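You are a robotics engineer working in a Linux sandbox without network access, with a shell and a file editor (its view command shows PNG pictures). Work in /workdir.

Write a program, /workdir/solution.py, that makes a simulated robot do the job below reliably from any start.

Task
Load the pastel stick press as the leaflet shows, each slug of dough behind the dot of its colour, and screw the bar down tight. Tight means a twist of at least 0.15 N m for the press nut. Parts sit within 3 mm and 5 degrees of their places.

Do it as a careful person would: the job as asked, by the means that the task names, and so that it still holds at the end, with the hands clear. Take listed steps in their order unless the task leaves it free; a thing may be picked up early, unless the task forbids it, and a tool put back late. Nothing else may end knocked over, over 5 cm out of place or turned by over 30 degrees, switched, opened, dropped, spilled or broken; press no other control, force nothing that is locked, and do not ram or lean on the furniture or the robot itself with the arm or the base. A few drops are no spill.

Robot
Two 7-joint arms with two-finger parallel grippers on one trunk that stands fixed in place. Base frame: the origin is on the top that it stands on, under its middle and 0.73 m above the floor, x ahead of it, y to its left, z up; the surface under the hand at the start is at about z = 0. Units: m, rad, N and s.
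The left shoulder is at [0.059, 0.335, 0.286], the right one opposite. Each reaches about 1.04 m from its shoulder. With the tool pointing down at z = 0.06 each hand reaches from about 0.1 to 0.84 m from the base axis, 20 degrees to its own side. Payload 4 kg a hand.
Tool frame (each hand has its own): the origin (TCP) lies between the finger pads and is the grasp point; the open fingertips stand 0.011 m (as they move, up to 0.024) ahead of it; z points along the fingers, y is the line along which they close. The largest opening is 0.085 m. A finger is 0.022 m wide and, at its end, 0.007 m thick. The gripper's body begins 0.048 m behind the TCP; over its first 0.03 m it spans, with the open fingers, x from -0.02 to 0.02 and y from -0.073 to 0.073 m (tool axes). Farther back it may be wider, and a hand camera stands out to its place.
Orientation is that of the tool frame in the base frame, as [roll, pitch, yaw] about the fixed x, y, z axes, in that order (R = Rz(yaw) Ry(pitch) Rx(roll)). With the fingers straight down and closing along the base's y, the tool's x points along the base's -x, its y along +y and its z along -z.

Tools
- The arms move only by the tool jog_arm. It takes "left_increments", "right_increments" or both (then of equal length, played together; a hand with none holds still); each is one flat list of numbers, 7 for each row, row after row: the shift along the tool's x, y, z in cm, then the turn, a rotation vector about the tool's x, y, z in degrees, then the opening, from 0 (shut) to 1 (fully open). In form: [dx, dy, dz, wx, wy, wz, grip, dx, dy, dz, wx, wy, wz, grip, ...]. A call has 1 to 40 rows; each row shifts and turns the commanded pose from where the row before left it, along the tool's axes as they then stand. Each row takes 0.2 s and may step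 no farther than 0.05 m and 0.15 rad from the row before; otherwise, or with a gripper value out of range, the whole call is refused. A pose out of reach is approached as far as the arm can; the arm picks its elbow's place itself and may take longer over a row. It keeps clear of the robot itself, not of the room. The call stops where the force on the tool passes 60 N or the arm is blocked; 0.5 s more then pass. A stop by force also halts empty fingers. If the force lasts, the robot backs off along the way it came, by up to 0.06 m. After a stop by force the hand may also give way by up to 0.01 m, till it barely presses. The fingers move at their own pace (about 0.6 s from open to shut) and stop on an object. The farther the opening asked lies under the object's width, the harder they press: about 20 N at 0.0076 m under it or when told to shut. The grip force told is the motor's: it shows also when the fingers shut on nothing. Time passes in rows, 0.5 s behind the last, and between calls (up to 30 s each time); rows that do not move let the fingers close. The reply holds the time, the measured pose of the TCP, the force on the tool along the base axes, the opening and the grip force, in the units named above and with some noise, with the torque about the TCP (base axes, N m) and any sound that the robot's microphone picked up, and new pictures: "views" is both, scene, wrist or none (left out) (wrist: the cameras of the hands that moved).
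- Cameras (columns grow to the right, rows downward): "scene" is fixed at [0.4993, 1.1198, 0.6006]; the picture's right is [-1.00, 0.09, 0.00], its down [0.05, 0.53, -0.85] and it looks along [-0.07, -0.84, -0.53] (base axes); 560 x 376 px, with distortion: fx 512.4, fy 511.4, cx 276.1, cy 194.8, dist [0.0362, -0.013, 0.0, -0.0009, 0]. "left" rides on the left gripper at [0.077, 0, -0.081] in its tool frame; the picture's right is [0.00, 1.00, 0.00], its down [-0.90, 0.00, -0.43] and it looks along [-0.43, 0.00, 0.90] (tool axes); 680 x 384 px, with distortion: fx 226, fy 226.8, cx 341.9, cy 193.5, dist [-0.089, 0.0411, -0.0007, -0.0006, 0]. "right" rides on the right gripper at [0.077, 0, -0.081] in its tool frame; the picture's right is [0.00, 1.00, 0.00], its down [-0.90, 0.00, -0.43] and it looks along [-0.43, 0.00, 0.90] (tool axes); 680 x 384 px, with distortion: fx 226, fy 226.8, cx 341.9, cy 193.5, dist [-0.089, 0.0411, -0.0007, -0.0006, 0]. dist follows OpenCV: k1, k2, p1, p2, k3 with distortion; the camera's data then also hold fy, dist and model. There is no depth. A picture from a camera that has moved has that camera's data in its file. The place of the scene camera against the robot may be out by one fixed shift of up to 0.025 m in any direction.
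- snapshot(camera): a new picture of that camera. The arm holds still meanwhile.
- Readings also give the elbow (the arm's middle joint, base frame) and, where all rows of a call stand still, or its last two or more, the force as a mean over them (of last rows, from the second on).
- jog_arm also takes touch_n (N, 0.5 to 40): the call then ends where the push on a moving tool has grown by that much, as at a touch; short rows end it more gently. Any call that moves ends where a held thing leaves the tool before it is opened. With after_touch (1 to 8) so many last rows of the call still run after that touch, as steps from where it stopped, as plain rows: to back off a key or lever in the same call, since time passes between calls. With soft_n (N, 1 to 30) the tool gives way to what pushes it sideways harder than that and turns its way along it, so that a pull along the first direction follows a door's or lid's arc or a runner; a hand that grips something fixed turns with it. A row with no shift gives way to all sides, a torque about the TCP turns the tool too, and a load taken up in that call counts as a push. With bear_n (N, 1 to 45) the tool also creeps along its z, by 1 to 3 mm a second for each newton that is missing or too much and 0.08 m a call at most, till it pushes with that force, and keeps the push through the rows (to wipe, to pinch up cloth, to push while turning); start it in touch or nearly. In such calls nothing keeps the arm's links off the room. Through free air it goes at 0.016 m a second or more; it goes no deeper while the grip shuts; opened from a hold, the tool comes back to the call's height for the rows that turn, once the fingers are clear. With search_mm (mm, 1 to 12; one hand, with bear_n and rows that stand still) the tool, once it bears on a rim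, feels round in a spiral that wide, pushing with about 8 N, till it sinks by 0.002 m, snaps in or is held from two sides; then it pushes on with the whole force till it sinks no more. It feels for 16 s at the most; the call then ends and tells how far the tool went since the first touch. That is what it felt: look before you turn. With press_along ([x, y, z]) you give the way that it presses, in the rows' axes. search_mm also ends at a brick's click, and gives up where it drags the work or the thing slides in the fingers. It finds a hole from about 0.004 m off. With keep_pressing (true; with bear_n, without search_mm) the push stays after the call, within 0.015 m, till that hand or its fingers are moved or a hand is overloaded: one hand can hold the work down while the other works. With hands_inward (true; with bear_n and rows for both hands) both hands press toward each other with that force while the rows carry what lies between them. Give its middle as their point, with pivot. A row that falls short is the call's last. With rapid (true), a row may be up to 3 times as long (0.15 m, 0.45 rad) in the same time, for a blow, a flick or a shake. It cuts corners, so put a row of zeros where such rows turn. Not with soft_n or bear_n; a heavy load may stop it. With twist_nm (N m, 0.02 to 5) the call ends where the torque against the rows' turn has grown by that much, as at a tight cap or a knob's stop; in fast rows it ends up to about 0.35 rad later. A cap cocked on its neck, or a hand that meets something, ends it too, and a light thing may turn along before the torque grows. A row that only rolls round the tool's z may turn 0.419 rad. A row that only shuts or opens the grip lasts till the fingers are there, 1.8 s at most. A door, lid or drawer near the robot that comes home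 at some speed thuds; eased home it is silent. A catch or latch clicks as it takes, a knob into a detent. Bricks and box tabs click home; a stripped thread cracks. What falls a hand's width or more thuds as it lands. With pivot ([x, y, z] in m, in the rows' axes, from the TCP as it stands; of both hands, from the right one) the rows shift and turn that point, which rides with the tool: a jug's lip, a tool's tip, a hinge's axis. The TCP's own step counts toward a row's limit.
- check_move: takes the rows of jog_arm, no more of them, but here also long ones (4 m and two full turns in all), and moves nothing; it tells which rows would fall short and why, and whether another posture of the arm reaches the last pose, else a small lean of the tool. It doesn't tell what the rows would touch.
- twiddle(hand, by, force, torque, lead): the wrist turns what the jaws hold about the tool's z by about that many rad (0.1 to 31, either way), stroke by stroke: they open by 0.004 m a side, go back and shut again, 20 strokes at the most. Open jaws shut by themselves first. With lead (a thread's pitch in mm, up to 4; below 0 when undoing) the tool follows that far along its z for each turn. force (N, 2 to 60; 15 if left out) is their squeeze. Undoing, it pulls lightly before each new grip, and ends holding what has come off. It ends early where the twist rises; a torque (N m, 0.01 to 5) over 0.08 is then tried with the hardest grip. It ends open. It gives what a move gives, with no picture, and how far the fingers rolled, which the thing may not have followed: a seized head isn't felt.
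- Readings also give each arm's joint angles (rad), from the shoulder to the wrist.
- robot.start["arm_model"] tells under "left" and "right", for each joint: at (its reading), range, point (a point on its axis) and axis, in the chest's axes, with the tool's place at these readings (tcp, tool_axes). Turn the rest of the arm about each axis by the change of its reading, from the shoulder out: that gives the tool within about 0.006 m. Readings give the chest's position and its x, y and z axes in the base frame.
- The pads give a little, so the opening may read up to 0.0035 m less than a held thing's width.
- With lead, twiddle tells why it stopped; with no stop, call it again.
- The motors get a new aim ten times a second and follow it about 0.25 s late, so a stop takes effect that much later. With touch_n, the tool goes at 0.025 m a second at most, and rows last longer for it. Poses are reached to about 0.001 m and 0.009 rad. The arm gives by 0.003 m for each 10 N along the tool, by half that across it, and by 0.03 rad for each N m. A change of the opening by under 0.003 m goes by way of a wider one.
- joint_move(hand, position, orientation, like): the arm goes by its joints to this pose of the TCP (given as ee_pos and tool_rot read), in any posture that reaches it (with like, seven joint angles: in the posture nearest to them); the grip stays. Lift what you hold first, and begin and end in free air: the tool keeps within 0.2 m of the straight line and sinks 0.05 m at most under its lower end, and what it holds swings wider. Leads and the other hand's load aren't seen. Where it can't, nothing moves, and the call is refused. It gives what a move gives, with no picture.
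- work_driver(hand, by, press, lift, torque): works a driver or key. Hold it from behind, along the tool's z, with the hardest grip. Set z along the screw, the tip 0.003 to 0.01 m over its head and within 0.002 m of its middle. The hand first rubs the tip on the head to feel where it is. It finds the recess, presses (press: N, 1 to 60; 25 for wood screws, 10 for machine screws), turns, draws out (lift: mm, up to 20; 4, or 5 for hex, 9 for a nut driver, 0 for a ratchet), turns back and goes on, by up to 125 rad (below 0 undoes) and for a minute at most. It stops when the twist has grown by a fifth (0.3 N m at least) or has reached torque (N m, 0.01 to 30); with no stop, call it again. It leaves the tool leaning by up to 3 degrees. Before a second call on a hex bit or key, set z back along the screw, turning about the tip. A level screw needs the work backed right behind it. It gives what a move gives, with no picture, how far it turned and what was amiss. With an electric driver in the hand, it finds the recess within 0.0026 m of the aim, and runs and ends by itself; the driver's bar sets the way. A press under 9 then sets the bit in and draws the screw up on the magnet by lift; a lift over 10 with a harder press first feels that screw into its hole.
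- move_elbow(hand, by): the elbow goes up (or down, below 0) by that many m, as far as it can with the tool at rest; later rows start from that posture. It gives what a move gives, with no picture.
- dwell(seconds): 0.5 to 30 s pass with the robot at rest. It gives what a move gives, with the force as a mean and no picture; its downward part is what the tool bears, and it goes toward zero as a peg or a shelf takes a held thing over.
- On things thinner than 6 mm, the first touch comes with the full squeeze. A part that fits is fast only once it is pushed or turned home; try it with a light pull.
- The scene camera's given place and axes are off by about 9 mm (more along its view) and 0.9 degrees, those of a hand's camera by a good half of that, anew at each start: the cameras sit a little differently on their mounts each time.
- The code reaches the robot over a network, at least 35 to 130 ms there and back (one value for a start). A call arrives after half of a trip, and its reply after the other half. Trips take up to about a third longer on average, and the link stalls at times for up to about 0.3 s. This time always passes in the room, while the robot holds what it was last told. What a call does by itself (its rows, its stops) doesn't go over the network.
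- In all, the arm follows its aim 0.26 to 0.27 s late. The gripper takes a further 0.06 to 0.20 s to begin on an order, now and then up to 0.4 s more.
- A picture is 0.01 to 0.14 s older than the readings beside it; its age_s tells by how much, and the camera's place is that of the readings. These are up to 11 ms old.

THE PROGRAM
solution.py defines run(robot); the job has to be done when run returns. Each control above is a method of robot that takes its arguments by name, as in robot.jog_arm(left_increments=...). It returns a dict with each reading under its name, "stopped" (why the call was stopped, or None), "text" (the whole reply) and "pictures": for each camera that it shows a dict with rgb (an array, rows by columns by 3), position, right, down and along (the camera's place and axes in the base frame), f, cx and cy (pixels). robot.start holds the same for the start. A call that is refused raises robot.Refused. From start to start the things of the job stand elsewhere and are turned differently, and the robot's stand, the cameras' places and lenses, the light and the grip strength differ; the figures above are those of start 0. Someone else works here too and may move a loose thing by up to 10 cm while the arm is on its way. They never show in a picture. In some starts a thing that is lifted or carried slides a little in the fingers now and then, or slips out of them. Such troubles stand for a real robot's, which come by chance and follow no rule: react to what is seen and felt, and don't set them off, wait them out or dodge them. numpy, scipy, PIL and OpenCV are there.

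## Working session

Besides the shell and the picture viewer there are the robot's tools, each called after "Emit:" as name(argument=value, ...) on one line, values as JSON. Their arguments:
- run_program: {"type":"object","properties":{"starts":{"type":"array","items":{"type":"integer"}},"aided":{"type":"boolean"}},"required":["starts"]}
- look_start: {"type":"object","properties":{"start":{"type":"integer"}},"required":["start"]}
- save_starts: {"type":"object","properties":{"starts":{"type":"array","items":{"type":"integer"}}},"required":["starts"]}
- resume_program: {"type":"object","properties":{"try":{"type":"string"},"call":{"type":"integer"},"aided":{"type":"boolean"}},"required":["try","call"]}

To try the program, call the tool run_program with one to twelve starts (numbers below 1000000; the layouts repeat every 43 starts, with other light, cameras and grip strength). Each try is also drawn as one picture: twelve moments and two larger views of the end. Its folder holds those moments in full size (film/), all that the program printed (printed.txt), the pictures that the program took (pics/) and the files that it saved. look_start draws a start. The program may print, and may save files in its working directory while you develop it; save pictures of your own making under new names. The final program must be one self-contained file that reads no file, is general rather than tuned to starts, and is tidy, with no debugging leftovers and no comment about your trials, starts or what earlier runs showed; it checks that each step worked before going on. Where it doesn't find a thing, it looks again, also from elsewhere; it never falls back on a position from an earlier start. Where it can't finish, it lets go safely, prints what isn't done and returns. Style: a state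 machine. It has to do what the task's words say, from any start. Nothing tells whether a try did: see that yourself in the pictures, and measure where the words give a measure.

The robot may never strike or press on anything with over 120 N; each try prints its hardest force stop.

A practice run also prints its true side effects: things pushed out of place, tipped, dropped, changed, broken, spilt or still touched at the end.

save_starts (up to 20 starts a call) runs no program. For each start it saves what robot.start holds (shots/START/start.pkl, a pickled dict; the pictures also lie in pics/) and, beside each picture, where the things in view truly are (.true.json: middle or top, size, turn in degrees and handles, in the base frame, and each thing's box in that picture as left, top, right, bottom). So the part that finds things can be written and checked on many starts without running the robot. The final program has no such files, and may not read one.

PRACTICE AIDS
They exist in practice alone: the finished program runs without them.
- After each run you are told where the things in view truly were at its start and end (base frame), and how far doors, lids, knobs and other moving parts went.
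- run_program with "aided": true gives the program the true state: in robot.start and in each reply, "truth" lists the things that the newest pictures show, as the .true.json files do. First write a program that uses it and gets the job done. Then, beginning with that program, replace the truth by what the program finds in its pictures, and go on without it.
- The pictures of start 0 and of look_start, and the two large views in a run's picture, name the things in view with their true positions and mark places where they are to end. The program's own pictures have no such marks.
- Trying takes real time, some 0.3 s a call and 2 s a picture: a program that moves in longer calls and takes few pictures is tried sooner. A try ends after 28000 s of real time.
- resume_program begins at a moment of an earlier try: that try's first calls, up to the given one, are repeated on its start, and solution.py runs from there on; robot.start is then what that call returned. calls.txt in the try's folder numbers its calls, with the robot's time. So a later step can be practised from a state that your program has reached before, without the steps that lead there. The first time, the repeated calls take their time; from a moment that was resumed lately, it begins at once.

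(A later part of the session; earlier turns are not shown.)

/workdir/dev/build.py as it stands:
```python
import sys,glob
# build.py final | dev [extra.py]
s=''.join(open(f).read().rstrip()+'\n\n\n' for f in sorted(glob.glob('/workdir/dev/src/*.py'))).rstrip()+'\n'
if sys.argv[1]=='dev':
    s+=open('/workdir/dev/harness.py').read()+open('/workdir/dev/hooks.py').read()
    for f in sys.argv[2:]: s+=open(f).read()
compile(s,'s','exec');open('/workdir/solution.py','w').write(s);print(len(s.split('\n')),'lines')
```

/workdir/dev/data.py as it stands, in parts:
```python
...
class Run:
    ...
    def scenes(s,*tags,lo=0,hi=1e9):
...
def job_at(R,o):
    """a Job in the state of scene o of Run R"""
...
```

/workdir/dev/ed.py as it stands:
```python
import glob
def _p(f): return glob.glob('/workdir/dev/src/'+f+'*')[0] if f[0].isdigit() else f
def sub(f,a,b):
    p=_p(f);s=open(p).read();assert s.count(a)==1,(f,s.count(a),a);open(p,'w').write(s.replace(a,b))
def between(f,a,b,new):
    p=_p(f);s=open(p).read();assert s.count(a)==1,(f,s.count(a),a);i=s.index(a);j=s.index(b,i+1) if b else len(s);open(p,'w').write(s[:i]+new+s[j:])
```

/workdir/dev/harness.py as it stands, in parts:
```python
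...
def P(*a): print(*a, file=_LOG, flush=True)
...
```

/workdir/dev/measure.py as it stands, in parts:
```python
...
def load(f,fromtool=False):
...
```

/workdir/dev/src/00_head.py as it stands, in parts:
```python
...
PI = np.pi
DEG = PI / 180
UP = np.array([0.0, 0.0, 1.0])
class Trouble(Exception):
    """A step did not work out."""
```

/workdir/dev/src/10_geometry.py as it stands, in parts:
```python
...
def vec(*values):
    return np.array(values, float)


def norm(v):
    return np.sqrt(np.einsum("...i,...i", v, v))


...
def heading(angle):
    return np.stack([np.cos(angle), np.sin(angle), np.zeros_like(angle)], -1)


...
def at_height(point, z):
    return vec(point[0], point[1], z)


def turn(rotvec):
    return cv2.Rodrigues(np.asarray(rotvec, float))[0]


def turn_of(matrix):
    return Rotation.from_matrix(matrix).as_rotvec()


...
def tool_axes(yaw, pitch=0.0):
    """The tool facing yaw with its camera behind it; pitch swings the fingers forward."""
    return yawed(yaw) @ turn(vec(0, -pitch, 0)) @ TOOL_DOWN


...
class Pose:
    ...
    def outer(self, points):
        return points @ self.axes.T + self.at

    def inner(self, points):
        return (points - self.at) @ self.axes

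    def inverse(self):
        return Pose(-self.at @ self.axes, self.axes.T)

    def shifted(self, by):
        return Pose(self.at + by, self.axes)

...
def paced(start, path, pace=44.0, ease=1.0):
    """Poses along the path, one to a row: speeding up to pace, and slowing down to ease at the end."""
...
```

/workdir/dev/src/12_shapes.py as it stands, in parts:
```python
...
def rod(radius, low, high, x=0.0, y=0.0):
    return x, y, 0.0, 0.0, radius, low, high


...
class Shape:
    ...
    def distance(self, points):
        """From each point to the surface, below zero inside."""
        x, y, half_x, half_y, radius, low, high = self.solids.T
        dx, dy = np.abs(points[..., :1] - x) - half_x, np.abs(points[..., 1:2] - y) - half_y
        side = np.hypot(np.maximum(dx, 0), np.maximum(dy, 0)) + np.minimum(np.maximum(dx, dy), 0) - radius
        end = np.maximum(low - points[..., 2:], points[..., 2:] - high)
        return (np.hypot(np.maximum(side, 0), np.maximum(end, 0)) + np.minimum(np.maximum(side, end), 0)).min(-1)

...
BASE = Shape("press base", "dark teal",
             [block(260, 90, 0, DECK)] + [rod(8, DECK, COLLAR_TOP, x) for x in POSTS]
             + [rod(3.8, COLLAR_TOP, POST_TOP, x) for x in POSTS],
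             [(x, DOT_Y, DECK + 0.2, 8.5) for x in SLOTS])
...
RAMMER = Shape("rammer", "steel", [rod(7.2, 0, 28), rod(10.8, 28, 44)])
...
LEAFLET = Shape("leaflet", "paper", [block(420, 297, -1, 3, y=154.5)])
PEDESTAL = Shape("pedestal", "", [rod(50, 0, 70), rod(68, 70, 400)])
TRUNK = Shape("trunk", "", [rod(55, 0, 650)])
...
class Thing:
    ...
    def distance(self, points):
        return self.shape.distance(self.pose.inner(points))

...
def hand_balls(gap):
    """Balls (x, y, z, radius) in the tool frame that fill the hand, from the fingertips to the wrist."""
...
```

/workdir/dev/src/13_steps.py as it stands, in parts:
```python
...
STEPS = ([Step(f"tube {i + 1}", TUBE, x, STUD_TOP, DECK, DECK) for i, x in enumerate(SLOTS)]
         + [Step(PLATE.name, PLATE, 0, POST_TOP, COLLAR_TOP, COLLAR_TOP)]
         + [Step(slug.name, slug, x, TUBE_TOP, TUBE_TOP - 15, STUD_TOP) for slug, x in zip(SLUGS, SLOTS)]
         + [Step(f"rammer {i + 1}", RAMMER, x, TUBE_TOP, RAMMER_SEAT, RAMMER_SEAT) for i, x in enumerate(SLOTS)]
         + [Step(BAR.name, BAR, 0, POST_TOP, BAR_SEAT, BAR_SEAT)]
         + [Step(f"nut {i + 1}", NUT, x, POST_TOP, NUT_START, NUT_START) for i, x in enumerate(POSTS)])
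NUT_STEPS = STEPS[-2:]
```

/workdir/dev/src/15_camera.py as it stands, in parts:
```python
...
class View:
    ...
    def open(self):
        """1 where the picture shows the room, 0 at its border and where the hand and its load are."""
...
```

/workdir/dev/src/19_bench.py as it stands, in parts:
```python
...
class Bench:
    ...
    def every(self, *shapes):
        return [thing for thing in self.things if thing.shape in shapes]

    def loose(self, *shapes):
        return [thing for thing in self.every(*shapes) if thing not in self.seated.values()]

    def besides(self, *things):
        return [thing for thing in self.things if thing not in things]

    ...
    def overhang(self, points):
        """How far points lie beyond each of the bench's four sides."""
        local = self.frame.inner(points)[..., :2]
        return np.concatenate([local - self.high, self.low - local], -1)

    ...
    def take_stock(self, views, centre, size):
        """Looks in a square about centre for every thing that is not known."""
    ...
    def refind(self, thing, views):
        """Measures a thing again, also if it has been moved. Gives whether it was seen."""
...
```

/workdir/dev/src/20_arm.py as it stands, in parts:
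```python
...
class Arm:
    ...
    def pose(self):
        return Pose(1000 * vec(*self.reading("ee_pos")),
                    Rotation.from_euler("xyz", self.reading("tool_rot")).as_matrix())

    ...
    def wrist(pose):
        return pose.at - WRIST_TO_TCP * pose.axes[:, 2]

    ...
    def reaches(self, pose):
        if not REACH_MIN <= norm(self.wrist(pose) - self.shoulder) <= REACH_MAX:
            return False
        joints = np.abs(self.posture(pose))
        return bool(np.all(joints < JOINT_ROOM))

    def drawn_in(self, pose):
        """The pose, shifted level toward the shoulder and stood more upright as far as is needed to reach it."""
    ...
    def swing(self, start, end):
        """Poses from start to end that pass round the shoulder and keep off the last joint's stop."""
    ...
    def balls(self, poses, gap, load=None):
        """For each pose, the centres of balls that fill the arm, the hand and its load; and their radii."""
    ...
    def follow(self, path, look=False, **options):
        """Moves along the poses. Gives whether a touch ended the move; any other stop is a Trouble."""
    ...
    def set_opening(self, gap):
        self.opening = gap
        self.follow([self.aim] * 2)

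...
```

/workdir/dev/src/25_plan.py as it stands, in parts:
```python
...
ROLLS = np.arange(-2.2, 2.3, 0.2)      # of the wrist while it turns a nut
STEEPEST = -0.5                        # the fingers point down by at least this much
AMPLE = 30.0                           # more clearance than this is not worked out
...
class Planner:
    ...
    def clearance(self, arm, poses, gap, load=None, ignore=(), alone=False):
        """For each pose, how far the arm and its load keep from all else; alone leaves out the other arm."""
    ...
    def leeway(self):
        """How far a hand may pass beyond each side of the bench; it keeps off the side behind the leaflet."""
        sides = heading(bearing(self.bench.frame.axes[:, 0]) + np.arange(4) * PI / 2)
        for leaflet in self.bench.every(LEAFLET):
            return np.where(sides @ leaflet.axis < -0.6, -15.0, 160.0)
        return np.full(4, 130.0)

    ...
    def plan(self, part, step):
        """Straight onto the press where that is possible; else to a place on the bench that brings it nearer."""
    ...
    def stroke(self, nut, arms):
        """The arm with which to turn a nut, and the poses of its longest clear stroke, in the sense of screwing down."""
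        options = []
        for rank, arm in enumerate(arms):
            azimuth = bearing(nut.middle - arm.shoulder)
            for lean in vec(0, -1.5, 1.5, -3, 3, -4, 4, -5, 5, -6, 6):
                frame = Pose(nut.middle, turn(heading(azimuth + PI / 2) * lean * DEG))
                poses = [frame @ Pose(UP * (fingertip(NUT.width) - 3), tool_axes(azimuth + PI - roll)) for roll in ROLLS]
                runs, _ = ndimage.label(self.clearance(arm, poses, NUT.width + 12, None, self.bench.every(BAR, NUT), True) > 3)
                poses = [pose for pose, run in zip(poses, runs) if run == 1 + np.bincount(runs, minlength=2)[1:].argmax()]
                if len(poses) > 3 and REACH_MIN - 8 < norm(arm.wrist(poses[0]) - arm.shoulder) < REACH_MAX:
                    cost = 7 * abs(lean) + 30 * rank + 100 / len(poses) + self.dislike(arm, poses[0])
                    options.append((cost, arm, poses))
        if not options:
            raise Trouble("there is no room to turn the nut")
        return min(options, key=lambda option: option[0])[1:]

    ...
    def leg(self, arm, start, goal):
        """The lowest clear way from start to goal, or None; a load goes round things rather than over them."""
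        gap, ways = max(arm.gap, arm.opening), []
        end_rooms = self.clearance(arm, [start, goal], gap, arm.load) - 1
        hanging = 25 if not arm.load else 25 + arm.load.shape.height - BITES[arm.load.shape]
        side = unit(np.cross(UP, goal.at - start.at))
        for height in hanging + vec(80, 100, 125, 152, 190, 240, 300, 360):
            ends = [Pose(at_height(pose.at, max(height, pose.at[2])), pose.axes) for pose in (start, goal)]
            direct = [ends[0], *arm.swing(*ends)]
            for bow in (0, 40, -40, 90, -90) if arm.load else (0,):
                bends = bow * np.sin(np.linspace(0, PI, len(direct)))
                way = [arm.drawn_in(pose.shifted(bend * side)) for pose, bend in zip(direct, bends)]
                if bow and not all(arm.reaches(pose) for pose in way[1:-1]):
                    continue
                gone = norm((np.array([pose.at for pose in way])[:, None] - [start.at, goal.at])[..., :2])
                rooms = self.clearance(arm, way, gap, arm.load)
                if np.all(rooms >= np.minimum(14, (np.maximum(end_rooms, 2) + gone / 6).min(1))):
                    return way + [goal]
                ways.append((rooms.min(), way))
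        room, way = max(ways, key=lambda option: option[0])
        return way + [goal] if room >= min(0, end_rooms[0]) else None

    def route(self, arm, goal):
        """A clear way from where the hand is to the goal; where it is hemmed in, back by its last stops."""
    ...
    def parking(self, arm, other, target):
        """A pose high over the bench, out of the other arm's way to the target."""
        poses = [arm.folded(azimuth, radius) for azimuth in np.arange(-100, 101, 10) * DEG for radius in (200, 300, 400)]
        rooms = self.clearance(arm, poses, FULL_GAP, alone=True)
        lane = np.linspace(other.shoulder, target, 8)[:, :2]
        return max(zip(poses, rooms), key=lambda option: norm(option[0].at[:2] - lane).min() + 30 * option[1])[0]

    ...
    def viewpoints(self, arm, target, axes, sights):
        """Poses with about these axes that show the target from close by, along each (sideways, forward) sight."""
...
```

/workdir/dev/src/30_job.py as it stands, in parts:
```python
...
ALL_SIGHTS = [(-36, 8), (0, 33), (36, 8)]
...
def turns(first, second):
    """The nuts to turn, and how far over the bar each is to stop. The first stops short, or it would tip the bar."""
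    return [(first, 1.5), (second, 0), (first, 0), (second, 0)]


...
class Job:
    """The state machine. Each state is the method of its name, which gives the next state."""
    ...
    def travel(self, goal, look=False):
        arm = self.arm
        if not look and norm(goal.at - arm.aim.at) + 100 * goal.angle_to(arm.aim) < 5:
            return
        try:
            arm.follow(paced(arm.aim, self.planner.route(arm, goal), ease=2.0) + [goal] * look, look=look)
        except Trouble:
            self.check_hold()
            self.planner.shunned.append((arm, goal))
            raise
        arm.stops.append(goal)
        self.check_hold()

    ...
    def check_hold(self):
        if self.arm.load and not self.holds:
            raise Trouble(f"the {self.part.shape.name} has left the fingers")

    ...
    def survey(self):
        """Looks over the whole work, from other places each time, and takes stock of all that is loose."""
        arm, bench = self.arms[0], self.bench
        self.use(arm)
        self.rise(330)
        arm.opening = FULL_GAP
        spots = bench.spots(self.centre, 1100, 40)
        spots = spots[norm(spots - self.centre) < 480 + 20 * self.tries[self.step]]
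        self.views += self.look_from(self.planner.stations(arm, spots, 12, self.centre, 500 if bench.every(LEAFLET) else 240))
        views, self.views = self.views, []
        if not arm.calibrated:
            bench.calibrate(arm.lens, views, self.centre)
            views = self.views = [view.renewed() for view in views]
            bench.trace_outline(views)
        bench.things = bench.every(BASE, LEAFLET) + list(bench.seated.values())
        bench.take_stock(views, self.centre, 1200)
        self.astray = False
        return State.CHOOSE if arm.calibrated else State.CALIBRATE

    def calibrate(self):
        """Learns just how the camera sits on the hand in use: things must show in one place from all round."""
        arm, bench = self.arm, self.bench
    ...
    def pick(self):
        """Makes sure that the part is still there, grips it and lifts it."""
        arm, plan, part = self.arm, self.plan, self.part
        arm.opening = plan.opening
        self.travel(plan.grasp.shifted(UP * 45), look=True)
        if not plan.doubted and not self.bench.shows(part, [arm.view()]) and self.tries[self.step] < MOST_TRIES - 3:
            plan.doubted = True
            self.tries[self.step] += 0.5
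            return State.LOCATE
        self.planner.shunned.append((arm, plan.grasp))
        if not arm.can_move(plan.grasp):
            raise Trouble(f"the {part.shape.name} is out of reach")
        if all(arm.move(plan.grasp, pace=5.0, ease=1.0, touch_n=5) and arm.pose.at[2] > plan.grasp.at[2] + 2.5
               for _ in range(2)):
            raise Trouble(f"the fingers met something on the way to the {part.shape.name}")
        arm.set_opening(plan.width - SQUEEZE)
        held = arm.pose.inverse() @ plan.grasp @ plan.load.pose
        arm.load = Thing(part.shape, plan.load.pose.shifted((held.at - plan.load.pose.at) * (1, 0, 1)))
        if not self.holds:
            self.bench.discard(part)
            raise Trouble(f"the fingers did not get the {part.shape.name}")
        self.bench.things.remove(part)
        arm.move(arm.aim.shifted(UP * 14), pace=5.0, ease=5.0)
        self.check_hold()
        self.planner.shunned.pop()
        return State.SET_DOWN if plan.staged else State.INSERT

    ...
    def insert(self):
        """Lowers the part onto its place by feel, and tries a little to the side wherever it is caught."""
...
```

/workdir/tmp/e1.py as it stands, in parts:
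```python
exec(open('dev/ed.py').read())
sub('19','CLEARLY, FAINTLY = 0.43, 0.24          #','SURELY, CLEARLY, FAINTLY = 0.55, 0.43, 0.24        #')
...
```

```bash
cd /workdir; cat > tmp/e.py <<'E'
exec(open('dev/ed.py').read())
sub('30','(first, 1.5)','(first, 0.9)')
sub('30','''        try:
            arm.follow(paced(arm.aim, self.planner.route(arm, goal), ease=2.0) + [goal] * look, look=look)
        except Trouble:
            self.check_hold()
            self.planner.shunned.append((arm, goal))
''','''        way = None
        try:
            way = self.planner.route(arm, goal)
            arm.follow(paced(arm.aim, way, ease=2.0) + [goal] * look, look=look)
        except Trouble:
            self.check_hold()
            self.astray |= way is not None
            self.planner.shunned.append((arm, goal))
''')
sub('30','''        bench.things = bench.every(BASE, LEAFLET) + list(bench.seated.values())
        bench.take_stock(views, self.centre, 1200)
''','''        bench.things = bench.every(BASE, LEAFLET) + list(bench.seated.values())
        for leaflet in bench.every(LEAFLET):
            bench.refind(leaflet, views)
        bench.take_stock(views, self.centre, 1200)
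        if not bench.every(LEAFLET) and not arm.calibrated and self.tries[None] < 2:
            raise Trouble("the leaflet is not in view")
''')
E
python3 tmp/e.py; cat > tmp/q.py <<'E'
import sys;sys.path.insert(0,'dev')
from data import *
R=Run('024_start36');o=list(R.scenes('refind',hi=275))[-1];j=job_at(R,o);b=o.bench
L=b.every(LEAFLET)[0];L.pose=L.pose@Pose(vec(0,0,0),turn(vec(-5*DEG,0,0)))
j.arms[1].aim=j.arms[1].home
part=[t for t in b.loose(RAMMER)][0];P=j.planner;t0=time.time();p=P.plan(part,STEPS[-4]);print(time.time()-t0,p.arm.name,p.grasp.at,p.grasp.axes[:,2],p.opening,p.cost,p.staged)
a=p.arm;a.opening=p.opening
print(P.clearance(a,[p.grasp.shifted(UP*z) for z in range(0,120,10)],p.opening,ignore=[part]))
V=P.viewpoints(a,part.middle,p.grasp.axes,ALL_SIGHTS);print([v.at for v in V]);a.aim=V[-1];print(len(P.route(a,p.grasp.shifted(UP*45))))
print(P.parking(j.arms[0],j.arms[1],part.middle).at)
E
python3 tmp/q.py
```

```text
0.25373411178588867 right [ 141.37 -381.14   46.45] [-0.66 -0.25 -0.71] 28.6 25.014268940845206 False
[ 3.74  3.74  2.66 -3.51 -5.41 -5.41 -5.41 -5.41 -5.41 -5.41 -5.41 -5.41]
[array([ 203.57, -441.34,  139.49]), array([ 243.66, -341.94,  112.9 ]), array([ 129.27, -223.16,  146.04])]Traceback (most recent call last):
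  File "/workdir/tmp/q.py", line 9, in <module>
    V=P.viewpoints(a,part.middle,p.grasp.axes,ALL_SIGHTS);print([v.at for v in V]);a.aim=V[-1];print(len(P.route(a,p.grasp.shifted(UP*45))))
                                                                                                         ~~~~~~~^^^^^^^^^^^^^^^^^^^^^^^^^^
  File "/workdir/dev/src/25_plan.py", line 251, in route
    raise Trouble(f"the {arm.name} hand has no clear way")
lib.Trouble: the right hand has no clear way
```

```bash
cd /workdir; cat > tmp/exp.py <<'E'
def run(robot):
    import pickle
    j=Job(robot);out=[];rng=np.random.default_rng(1)
    for a in j.arms[:1]:
        while len(out)<400:
            az=rng.uniform(-.8,.8);r=rng.uniform(55,150);z=rng.uniform(40,330);p=rng.uniform(15,58)*DEG;sp=rng.uniform(-1.3,1.3)
            g=Pose(at_height(a.shoulder+r*heading(az),z),tool_axes(az+PI+sp,p))
            if not a.reaches(g): continue
            h=hand_balls(85);c=g.outer(h[:,:3]);d=norm((c-a.shoulder)[:,:2])-h[:,3]
            if not 35<d.min()<85: continue
            s=a.aim.inverse()@g
            rep=robot.check_move(left_increments=[*(s.at/10),*(turn_of(s.axes)/DEG),1.0])
            out.append((g.at,g.axes,d.min(),c[d.argmin(),2],rep['text']))
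    pickle.dump(out,open('ped.pkl','wb'))
E
python3 dev/build.py dev tmp/exp.py
```

```text
2163 lines
```

Emit:
run_program(starts=[0], aided=true)

```text
start 0: the program ran to its end; ended at 27 s after 400 calls; force stops 0; side effects: none; picture: runs/025_start0/film.png
truly, at the start (base frame, m): press base middle [0.422, 0.372, 0.067], turned -136.0 degrees; mould tube middle [0.685, 0.513, 0.034], turned -135.0 degrees; pastel dough slug middle [0.619, 0.556, 0.024], turned -136.0 degrees; rammer middle [0.338, 0.074, 0.022], turned -54.0 degrees; mould tube middle [0.404, 0.488, 0.03], turned 78.0 degrees; pastel dough slug middle [0.531, 0.535, 0.024], turned -136.0 degrees; rammer middle [0.275, 0.24, 0.022], turned 114.0 degrees; mould tube middle [0.409, 0.621, 0.03], turned -60.0 degrees; pastel dough slug middle [0.568, 0.571, 0.024], turned -136.0 degrees; rammer middle [0.219, 0.26, 0.022], turned -26.0 degrees; mould tube middle [0.697, 0.375, 0.03], turned -26.0 degrees; pastel dough slug middle [0.606, 0.607, 0.024], turned -136.0 degrees; rammer middle [0.232, 0.086, 0.022], turned 25.0 degrees; mould tube middle [0.767, 0.438, 0.03], turned 122.0 degrees; pastel dough slug middle [0.582, 0.52, 0.024], turned -136.0 degrees; rammer middle [0.343, 0.446, 0.022], turned -26.0 degrees
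truly, at the end (base frame, m): press base middle [0.422, 0.372, 0.067], turned -136.0 degrees; mould tube middle [0.685, 0.513, 0.034], turned -135.0 degrees; pastel dough slug middle [0.619, 0.556, 0.024], turned -136.0 degrees; rammer middle [0.338, 0.074, 0.022], turned -54.0 degrees; mould tube middle [0.404, 0.488, 0.03], turned 78.0 degrees; pastel dough slug middle [0.531, 0.535, 0.024], turned -136.0 degrees; rammer middle [0.275, 0.24, 0.022], turned 114.0 degrees; mould tube middle [0.409, 0.621, 0.03], turned -60.0 degrees; pastel dough slug middle [0.568, 0.571, 0.024], turned -136.0 degrees; rammer middle [0.219, 0.26, 0.022], turned -26.0 degrees; mould tube middle [0.697, 0.375, 0.03], turned -26.0 degrees; pastel dough slug middle [0.606, 0.607, 0.024], turned -136.0 degrees; rammer middle [0.232, 0.086, 0.022], turned 25.0 degrees; mould tube middle [0.767, 0.438, 0.03], turned 122.0 degrees; pastel dough slug middle [0.582, 0.52, 0.024], turned -136.0 degrees; rammer middle [0.343, 0.446, 0.022], turned -26.0 degrees
```

```bash
cd /workdir; cat > tmp/q2.py <<'E'
import sys;sys.path.insert(0,'dev')
from data import *
import re
O=pickle.load(open('runs/025_start0/ped.pkl','rb'))
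print(Counter(re.sub(r'[-\d.]+','',o[4])[:170] for o in O).most_common(6))
bad=np.array(['short' in o[4] for o in O]);d=np.array([o[2] for o in O]);z=np.array([o[3] for o in O]);r=np.array([norm((o[0]-vec(59,335,0))[:2]) for o in O])
for lo in range(0,330,55):
    m=(z>=lo)&(z<lo+55);print(lo,'d bad',np.sort(d[m&bad])[-6:].round(),'ok',np.sort(d[m&~bad])[:6].round(),'| r bad',np.sort(r[m&bad])[-4:].round(),'ok',np.sort(r[m&~bad])[:4].round())
E
python3 tmp/q2.py
```

```text
[('every row is in reach', 137), ('left hand would fall short: row  (row : the arm would meet the other arm; short by  m and  rad; another posture of the arm reaches the last pose)', 98), ("left hand would fall short: row  (row : the arm would meet the robot's body; short by  m and  rad; no clear posture reaches the last pose from here; it does with the tool", 58), ('left hand would fall short: row  (row : the arm would meet the other arm; short by  m and  rad; no clear posture reaches the last pose from here; it does with the tool tu', 35), ("left hand would fall short: row  (row : the arm would meet the robot's body; short by  m and  rad; another posture of the arm reaches the last pose)", 28), ("left hand would fall short: row  (row : the arm would meet the robot's body; short by  m and  rad; no clear posture reaches the last pose from here)", 25)]
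0 d bad [48. 52. 53. 59. 75. 81.] ok [83.] | r bad [ 93. 103. 116. 121.] ok [99.]
55 d bad [78. 79. 79. 80. 81. 83.] ok [58. 58. 59. 60. 61. 62.] | r bad [120. 123. 128. 129.] ok [64. 66. 67. 79.]
110 d bad [78. 80. 81. 81. 82. 82.] ok [60. 60. 62. 63. 63. 70.] | r bad [117. 121. 122. 124.] ok [58. 73. 77. 77.]
165 d bad [79. 81. 82. 83. 83. 83.] ok [50. 56. 59. 61. 61. 61.] | r bad [123. 129. 133. 135.] ok [58. 81. 81. 83.]
220 d bad [80. 82. 82. 83. 84. 85.] ok [49. 50. 51. 54. 55. 55.] | r bad [131. 132. 134. 152.] ok [67. 67. 69. 71.]
275 d bad [71. 71. 78. 82. 82. 85.] ok [38. 46. 48. 50. 53. 54.] | r bad [120. 120. 121. 128.] ok [59. 60. 63. 65.]
```

```bash
cd /workdir; python3 - <<'E'
exec(open('dev/ed.py').read())
sub('12','[rod(50, 0, 70), rod(68, 70, 400)]','[rod(57, 0, 230), rod(68, 230, 400)]')
E
python3 tmp/q.py; cat > tmp/q2.py <<'E'
import sys;sys.path.insert(0,'dev')
from data import *
R=Run('024_start24');o=list(R.scenes('refind',hi=350))[-1];j=job_at(R,o);b=o.bench
for st in NUT_STEPS:
  for z in (128,120,117):
    n=b.seated[st];n.pose=Pose(at_height(n.pose.at,z),n.pose.axes);a,p=j.planner.stroke(n,j.arms);print(st.name,z,a.name,len(p),np.arccos(-p[0].axes[2,2])/DEG,norm(a.wrist(p[0])-a.shoulder))
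E
python3 tmp/q2.py; python3 dev/build.py dev
```

```text
0.1450960636138916 right [ 141.37 -381.14   46.45] [-0.66 -0.25 -0.71] 28.6 25.014268940845206 False
[5.59 5.59 5.59 5.59 5.59 5.59 5.59 5.59 5.59 5.59 5.59 5.59]
[array([ 203.57, -441.34,  139.49]), array([ 243.66, -341.94,  112.9 ]), array([ 129.27, -223.16,  146.04])]
nut 1 128 left 23 0.0 393.44678787803923
nut 1 120 left 23 0.0 389.8633968775219
nut 1 117 left 23 0.0 388.55357188537096
nut 2 128 left 23 4.000000000000042 249.46445263229577
nut 2 120 right 16 0.0 721.2526697149668
nut 2 117 right 16 0.0 720.5455041640097
2149 linesTraceback (most recent call last):
  File "/workdir/tmp/q.py", line 9, in <module>
    V=P.viewpoints(a,part.middle,p.grasp.axes,ALL_SIGHTS);print([v.at for v in V]);a.aim=V[-1];print(len(P.route(a,p.grasp.shifted(UP*45))))
                                                                                                         ~~~~~~~^^^^^^^^^^^^^^^^^^^^^^^^^^
  File "/workdir/dev/src/25_plan.py", line 251, in route
    raise Trouble(f"the {arm.name} hand has no clear way")
lib.Trouble: the right hand has no clear way
```

```bash
cd /workdir; python3 - <<'E'
exec(open('dev/ed.py').read())
sub('25','7 * abs(lean) + 30 * rank','7 * abs(lean) + 60 * rank')
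between('25','        for height in hanging + vec(','        room, way = max(ways','''        choices = [(height, bow) for height in hanging + HEIGHTS for bow in BOWS]
        for height, bow in choices if arm.load else sorted(choices, key=lambda choice: abs(choice[1])):
            ends = [Pose(at_height(pose.at, max(height, pose.at[2])), pose.axes) for pose in (start, goal)]
            direct = [ends[0], *arm.swing(*ends)]
            bends = bow * np.sin(np.linspace(0, PI, len(direct)))
            way = [arm.drawn_in(pose.shifted(bend * side)) for pose, bend in zip(direct, bends)]
            if bow and not all(arm.reaches(pose) for pose in way[1:-1]):
                continue
            gone = norm((np.array([pose.at for pose in way])[:, None] - [start.at, goal.at])[..., :2])
            rooms = self.clearance(arm, way, gap, arm.load)
            if np.all(rooms >= np.minimum(14, (np.maximum(end_rooms, 2) + gone / 6).min(1))):
                return way + [goal]
            ways.append((rooms.min(), way))
''')
sub('25','STEEPEST = ','HEIGHTS, BOWS = vec(80, 100, 125, 152, 190, 240, 300, 360), (0, 40, -40, 90, -90)      # of the ways that are tried\nSTEEPEST = ')
E
python3 tmp/q.py; python3 tmp/q2.py | tail -2; python3 dev/build.py dev
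```

```text
0.16093134880065918 right [ 141.37 -381.14   46.45] [-0.66 -0.25 -0.71] 28.6 25.014268940845206 False
[5.59 5.59 5.59 5.59 5.59 5.59 5.59 5.59 5.59 5.59 5.59 5.59]
[array([ 203.57, -441.34,  139.49]), array([ 243.66, -341.94,  112.9 ]), array([ 129.27, -223.16,  146.04])]
nut 2 120 left 23 4.999999999999992 247.62577769927952
nut 2 117 left 23 6.000000000000026 249.43739772140032
2150 lines
Traceback (most recent call last):
  File "/workdir/tmp/q.py", line 9, in <module>
    V=P.viewpoints(a,part.middle,p.grasp.axes,ALL_SIGHTS);print([v.at for v in V]);a.aim=V[-1];print(len(P.route(a,p.grasp.shifted(UP*45))))
                                                                                                         ~~~~~~~^^^^^^^^^^^^^^^^^^^^^^^^^^
  File "/workdir/dev/src/25_plan.py", line 252, in route
    raise Trouble(f"the {arm.name} hand has no clear way")
lib.Trouble: the right hand has no clear way
```

```bash
cd /workdir; cat >> dev/data.py <<'E'
def why(P,arm,pose,gap,ignore=(),load=None,least=3):
    b=P.bench;c,r=arm.balls([pose],gap,load);c=c[0];out=[]
    for t in b.besides(*ignore)+b.fixtures:
        d=t.distance(c)-r
        if t.shape is PEDESTAL: d[-12:]=99
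        if d.min()<least: out.append((t.shape.name,round(d.min()),pose.inner(c[d.argmin()]).round().tolist()))
    d=(P.leeway()-b.overhang(c)).min(-1)[:-12]-r[:-12]
    if d.min()<least: out.append(('wall',round(d.min())))
    if (c[:,2]<r+.5).any(): out.append('floor')
    return round(P.clearance(arm,[pose],gap,load,ignore)[0]),out
E
sed -i 's/;print(len(P.route.*//' tmp/q.py; cat >> tmp/q.py <<'E'
g=p.grasp.shifted(UP*45)
for v in V: print(P.leg(a,v,g) is not None)
for q in a.swing(V[-1],Pose(at_height(g.at,146),g.axes))[::2]: print(q.at,why(P,a,q,max(a.gap,a.opening)),a.gap)
E
python3 tmp/q.py | tail -n +4
```

```text
[ 453.92 -260.54  420.  ]
False
False
False
[ 131.48 -233.36  144.81] (30, []) 59.7
[ 135.38 -253.66  142.82] (24, []) 59.7
[ 138.54 -273.84  141.5 ] (19, []) 59.7
[ 140.9  -293.84  140.83] (18, []) 59.7
[ 142.44 -313.66  140.82] (11, []) 59.7
[ 143.14 -333.25  141.48] (1, [('pedestal', 1, [-10.0, -31.0, 18.0])]) 59.7
[ 143.02 -352.6   142.8 ] (-5, [('pedestal', -5, [-10.0, -36.0, 18.0])]) 59.7
[ 142.1  -371.69  144.77] (-6, [('pedestal', -6, [-10.0, -37.0, 18.0])]) 59.7
```

```bash
cd /workdir; python3 - <<'E'
exec(open('dev/ed.py').read())
sub('30','''        arm.opening = plan.opening
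''','''        arm.set_opening(plan.opening)
''')
E
python3 dev/build.py dev
```

```text
2150 lines
```

Emit:
run_program(starts=[24,36,29,33,34,37,38,40], aided=true)

```text
start 24: the program ran to its end; ended at 1725 s after 554 calls; force stops 0; side effects: none; picture: runs/026_start24/film.png
truly, at the start (base frame, m): press base middle [0.278, 0.442, 0.067], turned -128.0 degrees; mould tube middle [0.765, 0.56, 0.03], turned -92.0 degrees; pastel dough slug middle [0.661, 0.581, 0.024], turned -142.0 degrees; rammer middle [0.495, 0.35, 0.022], turned 59.0 degrees; mould tube middle [0.534, 0.684, 0.03], turned 26.0 degrees; pastel dough slug middle [0.571, 0.569, 0.024], turned -142.0 degrees; rammer middle [0.424, 0.461, 0.022], turned -51.0 degrees; mould tube middle [0.788, 0.489, 0.03], turned -92.0 degrees; pastel dough slug middle [0.612, 0.601, 0.024], turned -142.0 degrees; rammer middle [0.465, 0.409, 0.022], turned 38.0 degrees; mould tube middle [0.692, 0.361, 0.03], turned 150.0 degrees; pastel dough slug middle [0.653, 0.633, 0.024], turned -142.0 degrees; rammer middle [0.412, 0.012, 0.022], turned 10.0 degrees; mould tube middle [0.427, 0.389, 0.03], turned 49.0 degrees; pastel dough slug middle [0.619, 0.549, 0.024], turned -142.0 degrees; rammer middle [0.463, 0.104, 0.022], turned 111.0 degrees
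truly, at the end (base frame, m): press base middle [0.278, 0.442, 0.067], turned -128.0 degrees; pastel dough slug middle [0.324, 0.503, 0.042], turned -155.0 degrees; rammer middle [0.277, 0.442, 0.084], turned 66.0 degrees; mould tube middle [0.324, 0.503, 0.046], turned -86.0 degrees; pastel dough slug middle [0.301, 0.473, 0.042], turned -148.0 degrees; rammer middle [0.324, 0.503, 0.084], turned -43.0 degrees; pastel dough slug middle [0.278, 0.442, 0.042], turned -156.0 degrees; rammer middle [0.3, 0.472, 0.084], turned 45.0 degrees; mould tube middle [0.278, 0.442, 0.046], turned 158.0 degrees; pastel dough slug middle [0.254, 0.412, 0.042], turned 163.0 degrees; rammer middle [0.232, 0.382, 0.084], turned 2.0 degrees; mould tube middle [0.301, 0.473, 0.046], turned 58.0 degrees; rammer middle [0.255, 0.412, 0.084], turned 119.0 degrees; yoke plate middle [0.278, 0.443, 0.051], turned 52.0 degrees; pressure bar middle [0.278, 0.443, 0.112], turned -128.0 degrees; press nut middle [0.209, 0.354, 0.127], turned 71.0 degrees
insert: the nut has left the fingers
locate: the nut needs another approach
The press is loaded and both nuts are tight.

start 36: the program ran to its end; ended at 1412 s after 494 calls; force stops 0; side effects: none; picture: runs/026_start36/film.png
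truly, at the start (base frame, m): press base middle [0.644, -0.357, 0.067], turned 47.0 degrees; mould tube middle [0.741, -0.375, 0.03], turned -101.0 degrees; pastel dough slug middle [0.65, -0.6, 0.024], turned 138.0 degrees; rammer middle [0.212, -0.363, 0.022], turned -61.0 degrees; mould tube middle [0.529, -0.488, 0.03], turned 66.0 degrees; pastel dough slug middle [0.623, -0.513, 0.024], turned 138.0 degrees; rammer middle [0.131, -0.385, 0.022], turned -6.0 degrees; mould tube middle [0.676, -0.488, 0.03], turned 47.0 degrees; pastel dough slug middle [0.662, -0.548, 0.024], turned 138.0 degrees; rammer middle [0.179, -0.164, 0.022], turned -1.0 degrees; mould tube middle [0.391, -0.311, 0.03], turned -49.0 degrees; pastel dough slug middle [0.7, -0.583, 0.024], turned 138.0 degrees; rammer middle [0.531, -0.208, 0.022], turned -96.0 degrees; mould tube middle [0.512, -0.754, 0.03], turned 7.0 degrees; pastel dough slug middle [0.611, -0.565, 0.024], turned 138.0 degrees; rammer middle [0.261, -0.121, 0.022], turned -5.0 degrees
truly, at the end (base frame, m): press base middle [0.644, -0.357, 0.067], turned 47.0 degrees; mould tube middle [0.618, -0.385, 0.046], turned -114.0 degrees; pastel dough slug middle [0.593, -0.412, 0.042], turned 144.0 degrees; rammer middle [0.67, -0.329, 0.084], turned 2.0 degrees; mould tube middle [0.696, -0.301, 0.046], turned 25.0 degrees; pastel dough slug middle [0.618, -0.384, 0.042], turned 145.0 degrees; rammer middle [0.697, -0.301, 0.084], turned -154.0 degrees; mould tube middle [0.592, -0.412, 0.046], turned 49.0 degrees; pastel dough slug middle [0.645, -0.357, 0.042], turned 145.0 degrees; rammer middle [0.644, -0.357, 0.084], turned -14.0 degrees; mould tube middle [0.67, -0.329, 0.046], turned -49.0 degrees;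 pastel dough slug middle [0.67, -0.329, 0.042], turned 143.0 degrees; rammer middle [0.593, -0.412, 0.084], turned -94.0 degrees; mould tube middle [0.644, -0.357, 0.046], turned 10.0 degrees; pastel dough slug middle [0.697, -0.301, 0.042], turned 139.0 degrees; rammer middle [0.618, -0.385, 0.084], turned -3.0 degrees
The press is loaded and both nuts are tight.

start 29: the program ran to its end; ended at 1398 s after 488 calls; force stops 0; side effects: none; picture: runs/026_start29/film.png
truly, at the start (base frame, m): press base middle [0.463, 0.477, 0.067], turned -135.0 degrees; mould tube middle [0.534, 0.722, 0.03], turned 22.0 degrees; pastel dough slug middle [0.663, 0.647, 0.024], turned -129.0 degrees; rammer middle [0.319, 0.089, 0.022], turned -158.0 degrees; mould tube middle [0.805, 0.499, 0.03], turned -58.0 degrees; pastel dough slug middle [0.578, 0.615, 0.024], turned -129.0 degrees; rammer middle [0.449, 0.222, 0.022], turned -68.0 degrees; mould tube middle [0.477, 0.812, 0.03], turned -5.0 degrees; pastel dough slug middle [0.611, 0.655, 0.024], turned -129.0 degrees; rammer middle [0.24, 0.51, 0.022], turned 70.0 degrees; mould tube middle [0.796, 0.549, 0.03], turned 53.0 degrees; pastel dough slug middle [0.643, 0.696, 0.024], turned -129.0 degrees; rammer middle [0.306, 0.37, 0.022], turned 145.0 degrees; mould tube middle [0.466, 0.652, 0.03], turned 21.0 degrees; pastel dough slug middle [0.631, 0.606, 0.024], turned -129.0 degrees; rammer middle [0.453, 0.575, 0.022], turned 21.0 degrees
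truly, at the end (base frame, m): press base middle [0.463, 0.477, 0.067], turned -135.0 degrees; mould tube middle [0.463, 0.477, 0.046], turned 22.0 degrees; pastel dough slug middle [0.517, 0.531, 0.042], turned -123.0 degrees; rammer middle [0.463, 0.478, 0.084], turned -158.0 degrees; pastel dough slug middle [0.49, 0.504, 0.042], turned -92.0 degrees; rammer middle [0.49, 0.504, 0.084], turned -69.0 degrees; mould tube middle [0.517, 0.531, 0.046], turned -125.0 degrees; rammer middle [0.436, 0.451, 0.084], turned 70.0 degrees; rammer middle [0.41, 0.423, 0.084], turned 146.0 degrees; mould tube middle [0.49, 0.504, 0.046], turned 23.0 degrees; rammer middle [0.517, 0.532, 0.084], turned 22.0 degrees; yoke plate middle [0.464, 0.477, 0.051], turned 45.0 degrees; pressure bar middle [0.463, 0.478, 0.112], turned -135.0 degrees; press nut middle [0.543, 0.556, 0.126], turned -12.0 degrees; dough holder middle [0.629, 0.641, 0.006], turned -129.0 degrees; tube holder middle [0.7, 0.566, 0.007], turned -135.0 degrees
The press is loaded and both nuts are tight.

start 33: the program ran to its end; ended at 1504 s after 574 calls; force stops 0; side effects: none; picture: runs/026_start33/film.png
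truly, at the start (base frame, m): press base middle [0.48, -0.409, 0.067], turned 136.0 degrees; mould tube middle [0.459, -0.583, 0.03], turned -116.0 degrees; pastel dough slug middle [0.661, -0.592, 0.024], turned 141.0 degrees; rammer middle [0.332, -0.266, 0.022], turned -97.0 degrees; mould tube middle [0.552, -0.668, 0.034], turned 135.0 degrees; pastel dough slug middle [0.629, -0.507, 0.024], turned 141.0 degrees; rammer middle [0.159, -0.134, 0.022], turned -51.0 degrees; mould tube middle [0.634, -0.381, 0.03], turned -168.0 degrees; pastel dough slug middle [0.67, -0.54, 0.024], turned 141.0 degrees; rammer middle [0.611, -0.241, 0.022], turned 83.0 degrees; mould tube middle [0.476, -0.732, 0.03], turned 136.0 degrees; pastel dough slug middle [0.71, -0.573, 0.024], turned 141.0 degrees; rammer middle [0.332, -0.18, 0.022], turned 75.0 degrees; mould tube middle [0.669, -0.321, 0.03], turned -144.0 degrees; pastel dough slug middle [0.621, -0.559, 0.024], turned 141.0 degrees; rammer middle [0.19, -0.355, 0.022], turned -118.0 degrees
truly, at the end (base frame, m): press base middle [0.48, -0.409, 0.067], turned 136.0 degrees; mould tube middle [0.535, -0.462, 0.046], turned -11.0 degrees; pastel dough slug middle [0.535, -0.461, 0.042], turned 158.0 degrees; rammer middle [0.48, -0.409, 0.084], turned -156.0 degrees; mould tube middle [0.426, -0.356, 0.046], turned 135.0 degrees; pastel dough slug middle [0.509, -0.435, 0.042], turned 146.0 degrees; rammer middle [0.453, -0.383, 0.084], turned -154.0 degrees; mould tube middle [0.508, -0.435, 0.046], turned -165.0 degrees; pastel dough slug middle [0.481, -0.408, 0.042], turned 149.0 degrees; rammer middle [0.535, -0.462, 0.084], turned 84.0 degrees; mould tube middle [0.453, -0.383, 0.046], turned 159.0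 degrees; pastel dough slug middle [0.454, -0.383, 0.042], turned 146.0 degrees; rammer middle [0.508, -0.435, 0.084], turned 76.0 degrees; pastel dough slug middle [0.426, -0.357, 0.042], turned 148.0 degrees; rammer middle [0.426, -0.356, 0.084], turned -147.0 degrees; yoke plate middle [0.481, -0.409, 0.051], turned 136.0 degrees
insert: the tube does not go onto its place
The press is loaded and both nuts are tight.

start 34: the program ran to its end; ended at 1434 s after 490 calls; force stops 0; side effects: none; picture: runs/026_start34/film.png
truly, at the start (base frame, m): press base middle [0.482, 0.545, 0.067], turned 132.0 degrees; mould tube middle [0.864, 0.501, 0.03], turned 139.0 degrees; pastel dough slug middle [0.73, 0.654, 0.024], turned -140.0 degrees; rammer middle [0.266, 0.429, 0.022], turned -146.0 degrees; mould tube middle [0.546, 0.718, 0.03], turned -168.0 degrees; pastel dough slug middle [0.641, 0.638, 0.024], turned -140.0 degrees; rammer middle [0.288, 0.176, 0.022], turned 68.0 degrees; mould tube middle [0.714, 0.342, 0.03], turned -125.0 degrees; pastel dough slug middle [0.681, 0.672, 0.024], turned -140.0 degrees; rammer middle [0.583, 0.229, 0.022], turned 156.0 degrees; mould tube middle [0.575, 0.772, 0.03], turned -171.0 degrees; pastel dough slug middle [0.72, 0.706, 0.024], turned -140.0 degrees; rammer middle [0.484, 0.114, 0.022], turned -162.0 degrees; mould tube middle [0.598, 0.587, 0.03], turned -149.0 degrees; pastel dough slug middle [0.691, 0.62, 0.024], turned -140.0 degrees; rammer middle [0.423, 0.357, 0.022], turned 45.0 degrees
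truly, at the end (base frame, m): press base middle [0.482, 0.545, 0.067], turned 131.0 degrees; mould tube middle [0.432, 0.602, 0.046], turned -105.0 degrees; pastel dough slug middle [0.533, 0.489, 0.042], turned -58.0 degrees; rammer middle [0.432, 0.602, 0.084], turned -74.0 degrees; mould tube middle [0.483, 0.545, 0.046], turned -171.0 degrees; pastel dough slug middle [0.508, 0.516, 0.042], turned -148.0 degrees; rammer middle [0.457, 0.574, 0.084], turned 94.0 degrees; mould tube middle [0.457, 0.574, 0.046], turned -127.0 degrees; pastel dough slug middle [0.482, 0.545, 0.042], turned -179.0 degrees; rammer middle [0.508, 0.516, 0.084], turned 167.0 degrees; mould tube middle [0.533, 0.488, 0.046], turned 155.0 degrees; pastel dough slug middle [0.458, 0.574, 0.042], turned -23.0 degrees; rammer middle [0.483, 0.545, 0.084], turned -136.0 degrees; mould tube middle [0.508, 0.517, 0.046], turned -153.0 degrees; pastel dough slug middle [0.432, 0.602, 0.042], turned -148.0 degrees; rammer middle [0.533, 0.488, 0.084], turned 42.0 degrees
The press is loaded and both nuts are tight.

start 37: the program ran to its end; ended at 1360 s after 471 calls; force stops 0; side effects: none; picture: runs/026_start37/film.png
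truly, at the start (base frame, m): press base middle [0.407, 0.339, 0.067], turned -136.0 degrees; mould tube middle [0.642, 0.336, 0.03], turned -26.0 degrees; pastel dough slug middle [0.586, 0.521, 0.024], turned -136.0 degrees; rammer middle [0.364, 0.456, 0.022], turned 22.0 degrees; mould tube middle [0.483, 0.591, 0.03], turned -108.0 degrees; pastel dough slug middle [0.498, 0.499, 0.024], turned -136.0 degrees; rammer middle [0.254, 0.418, 0.022], turned 171.0 degrees; mould tube middle [0.347, 0.563, 0.03], turned 38.0 degrees; pastel dough slug middle [0.535, 0.536, 0.024], turned -136.0 degrees; rammer middle [0.218, 0.196, 0.022], turned -150.0 degrees; mould tube middle [0.758, 0.373, 0.03], turned -27.0 degrees; pastel dough slug middle [0.572, 0.572, 0.024], turned -136.0 degrees; rammer middle [0.419, 0.04, 0.022], turned 95.0 degrees; mould tube middle [0.576, 0.404, 0.034], turned -135.0 degrees; pastel dough slug middle [0.549, 0.485, 0.024], turned -136.0 degrees; rammer middle [0.161, 0.052, 0.022], turned -25.0 degrees
truly, at the end (base frame, m): press base middle [0.407, 0.339, 0.067], turned -136.0 degrees; mould tube middle [0.461, 0.392, 0.046], turned 155.0 degrees; pastel dough slug middle [0.461, 0.392, 0.042], turned -136.0 degrees; rammer middle [0.461, 0.392, 0.084], turned 22.0 degrees; mould tube middle [0.434, 0.366, 0.046], turned -109.0 degrees; pastel dough slug middle [0.434, 0.366, 0.042], turned -144.0 degrees; rammer middle [0.38, 0.313, 0.084], turned -176.0 degrees; pastel dough slug middle [0.407, 0.339, 0.042], turned -137.0 degrees; rammer middle [0.352, 0.286, 0.084], turned -76.0 degrees; mould tube middle [0.352, 0.286, 0.046], turned -27.0 degrees; pastel dough slug middle [0.379, 0.312, 0.042], turned -137.0 degrees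; rammer middle [0.434, 0.366, 0.084], turned 94.0 degrees; mould tube middle [0.379, 0.312, 0.046], turned -156.0 degrees; pastel dough slug middle [0.352, 0.286, 0.042], turned -137.0 degrees; rammer middle [0.407, 0.339, 0.084], turned -30.0 degrees; yoke plate middle [0.407, 0.339, 0.051], turned -136.0 degrees
The press is loaded and both nuts are tight.

start 38: the program ran to its end; ended at 1672 s after 566 calls; force stops 0; side effects: none; picture: runs/026_start38/film.png
truly, at the start (base frame, m): press base middle [0.477, -0.392, 0.067], turned 135.0 degrees; mould tube middle [0.615, -0.642, 0.034], turned 134.0 degrees; pastel dough slug middle [0.664, -0.585, 0.024], turned 142.0 degrees; rammer middle [0.465, -0.239, 0.022], turned 22.0 degrees; mould tube middle [0.459, -0.764, 0.03], turned 125.0 degrees; pastel dough slug middle [0.631, -0.501, 0.024], turned 142.0 degrees; rammer middle [0.22, -0.339, 0.022], turned -159.0 degrees; mould tube middle [0.629, -0.394, 0.03], turned -171.0 degrees; pastel dough slug middle [0.672, -0.533, 0.024], turned 142.0 degrees; rammer middle [0.599, -0.307, 0.022], turned -144.0 degrees; mould tube middle [0.509, -0.671, 0.03], turned -141.0 degrees; pastel dough slug middle [0.713, -0.565, 0.024], turned 142.0 degrees; rammer middle [0.524, -0.306, 0.022], turned 43.0 degrees; mould tube middle [0.729, -0.367, 0.03], turned -49.0 degrees; pastel dough slug middle [0.623, -0.553, 0.024], turned 142.0 degrees; rammer middle [0.243, -0.133, 0.022], turned -97.0 degrees
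truly, at the end (base frame, m): press base middle [0.477, -0.392, 0.067], turned 135.0 degrees; mould tube middle [0.451, -0.366, 0.046], turned 114.0 degrees; pastel dough slug middle [0.531, -0.446, 0.042], turned 151.0 degrees; rammer middle [0.477, -0.393, 0.084], turned 23.0 degrees; mould tube middle [0.424, -0.339, 0.046], turned -13.0 degrees; pastel dough slug middle [0.505, -0.42, 0.042], turned 147.0 degrees; rammer middle [0.424, -0.34, 0.084], turned 172.0 degrees; mould tube middle [0.505, -0.419, 0.046], turned 152.0 degrees; pastel dough slug middle [0.478, -0.392, 0.042], turned 152.0 degrees; rammer middle [0.532, -0.446, 0.084], turned -144.0 degrees; mould tube middle [0.478, -0.392, 0.046], turned -142.0 degrees; pastel dough slug middle [0.451, -0.365, 0.042], turned 153.0 degrees; rammer middle [0.504, -0.419, 0.084], turned 43.0 degrees; mould tube middle [0.531, -0.446, 0.046], turned -168.0 degrees; pastel dough slug middle [0.423, -0.339, 0.042], turned 152.0 degrees; rammer middle [0.451, -0.366, 0.084], turned -96.0 degrees
insert: the tube has left the fingers
insert: the tube has left the fingers
The press is loaded and both nuts are tight.

start 40: the program ran to its end; ended at 1420 s after 488 calls; force stops 0; side effects: none; picture: runs/026_start40/film.png
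truly, at the start (base frame, m): press base middle [0.432, 0.398, 0.067], turned -135.0 degrees; mould tube middle [0.511, 0.698, 0.03], turned 84.0 degrees; pastel dough slug middle [0.673, 0.576, 0.024], turned -139.0 degrees; rammer middle [0.279, 0.058, 0.022], turned 134.0 degrees; mould tube middle [0.532, 0.644, 0.03], turned 49.0 degrees; pastel dough slug middle [0.584, 0.56, 0.024], turned -139.0 degrees; rammer middle [0.158, 0.378, 0.022], turned 30.0 degrees; mould tube middle [0.773, 0.41, 0.03], turned 0.0 degrees; pastel dough slug middle [0.623, 0.594, 0.024], turned -139.0 degrees; rammer middle [0.347, 0.534, 0.022], turned -94.0 degrees; mould tube middle [0.414, 0.61, 0.03], turned 104.0 degrees; pastel dough slug middle [0.663, 0.628, 0.024], turned -139.0 degrees; rammer middle [0.487, 0.159, 0.022], turned 127.0 degrees; mould tube middle [0.677, 0.339, 0.03], turned -38.0 degrees; pastel dough slug middle [0.634, 0.542, 0.024], turned -139.0 degrees; rammer middle [0.23, 0.146, 0.022], turned 133.0 degrees
truly, at the end (base frame, m): press base middle [0.432, 0.398, 0.067], turned -135.0 degrees; pastel dough slug middle [0.486, 0.452, 0.042], turned -141.0 degrees; rammer middle [0.432, 0.398, 0.084], turned 133.0 degrees; pastel dough slug middle [0.46, 0.425, 0.042], turned -144.0 degrees; rammer middle [0.378, 0.344, 0.084], turned 51.0 degrees; rammer middle [0.485, 0.452, 0.084], turned -94.0 degrees; rammer middle [0.459, 0.425, 0.084], turned 127.0 degrees; mould tube middle [0.486, 0.452, 0.046], turned 141.0 degrees; rammer middle [0.405, 0.371, 0.084], turned 133.0 degrees; yoke plate middle [0.433, 0.398, 0.051], turned -135.0 degrees; pressure bar middle [0.431, 0.398, 0.112], turned -135.0 degrees; press nut middle [0.511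, 0.477, 0.126], turned -112.0 degrees; press nut middle [0.353, 0.319, 0.127], turned -80.0 degrees; dough holder middle [0.639, 0.577, 0.006], turned -139.0 degrees; tube holder middle [0.7, 0.495, 0.007], turned -135.0 degrees
The press is loaded and both nuts are tight.
```

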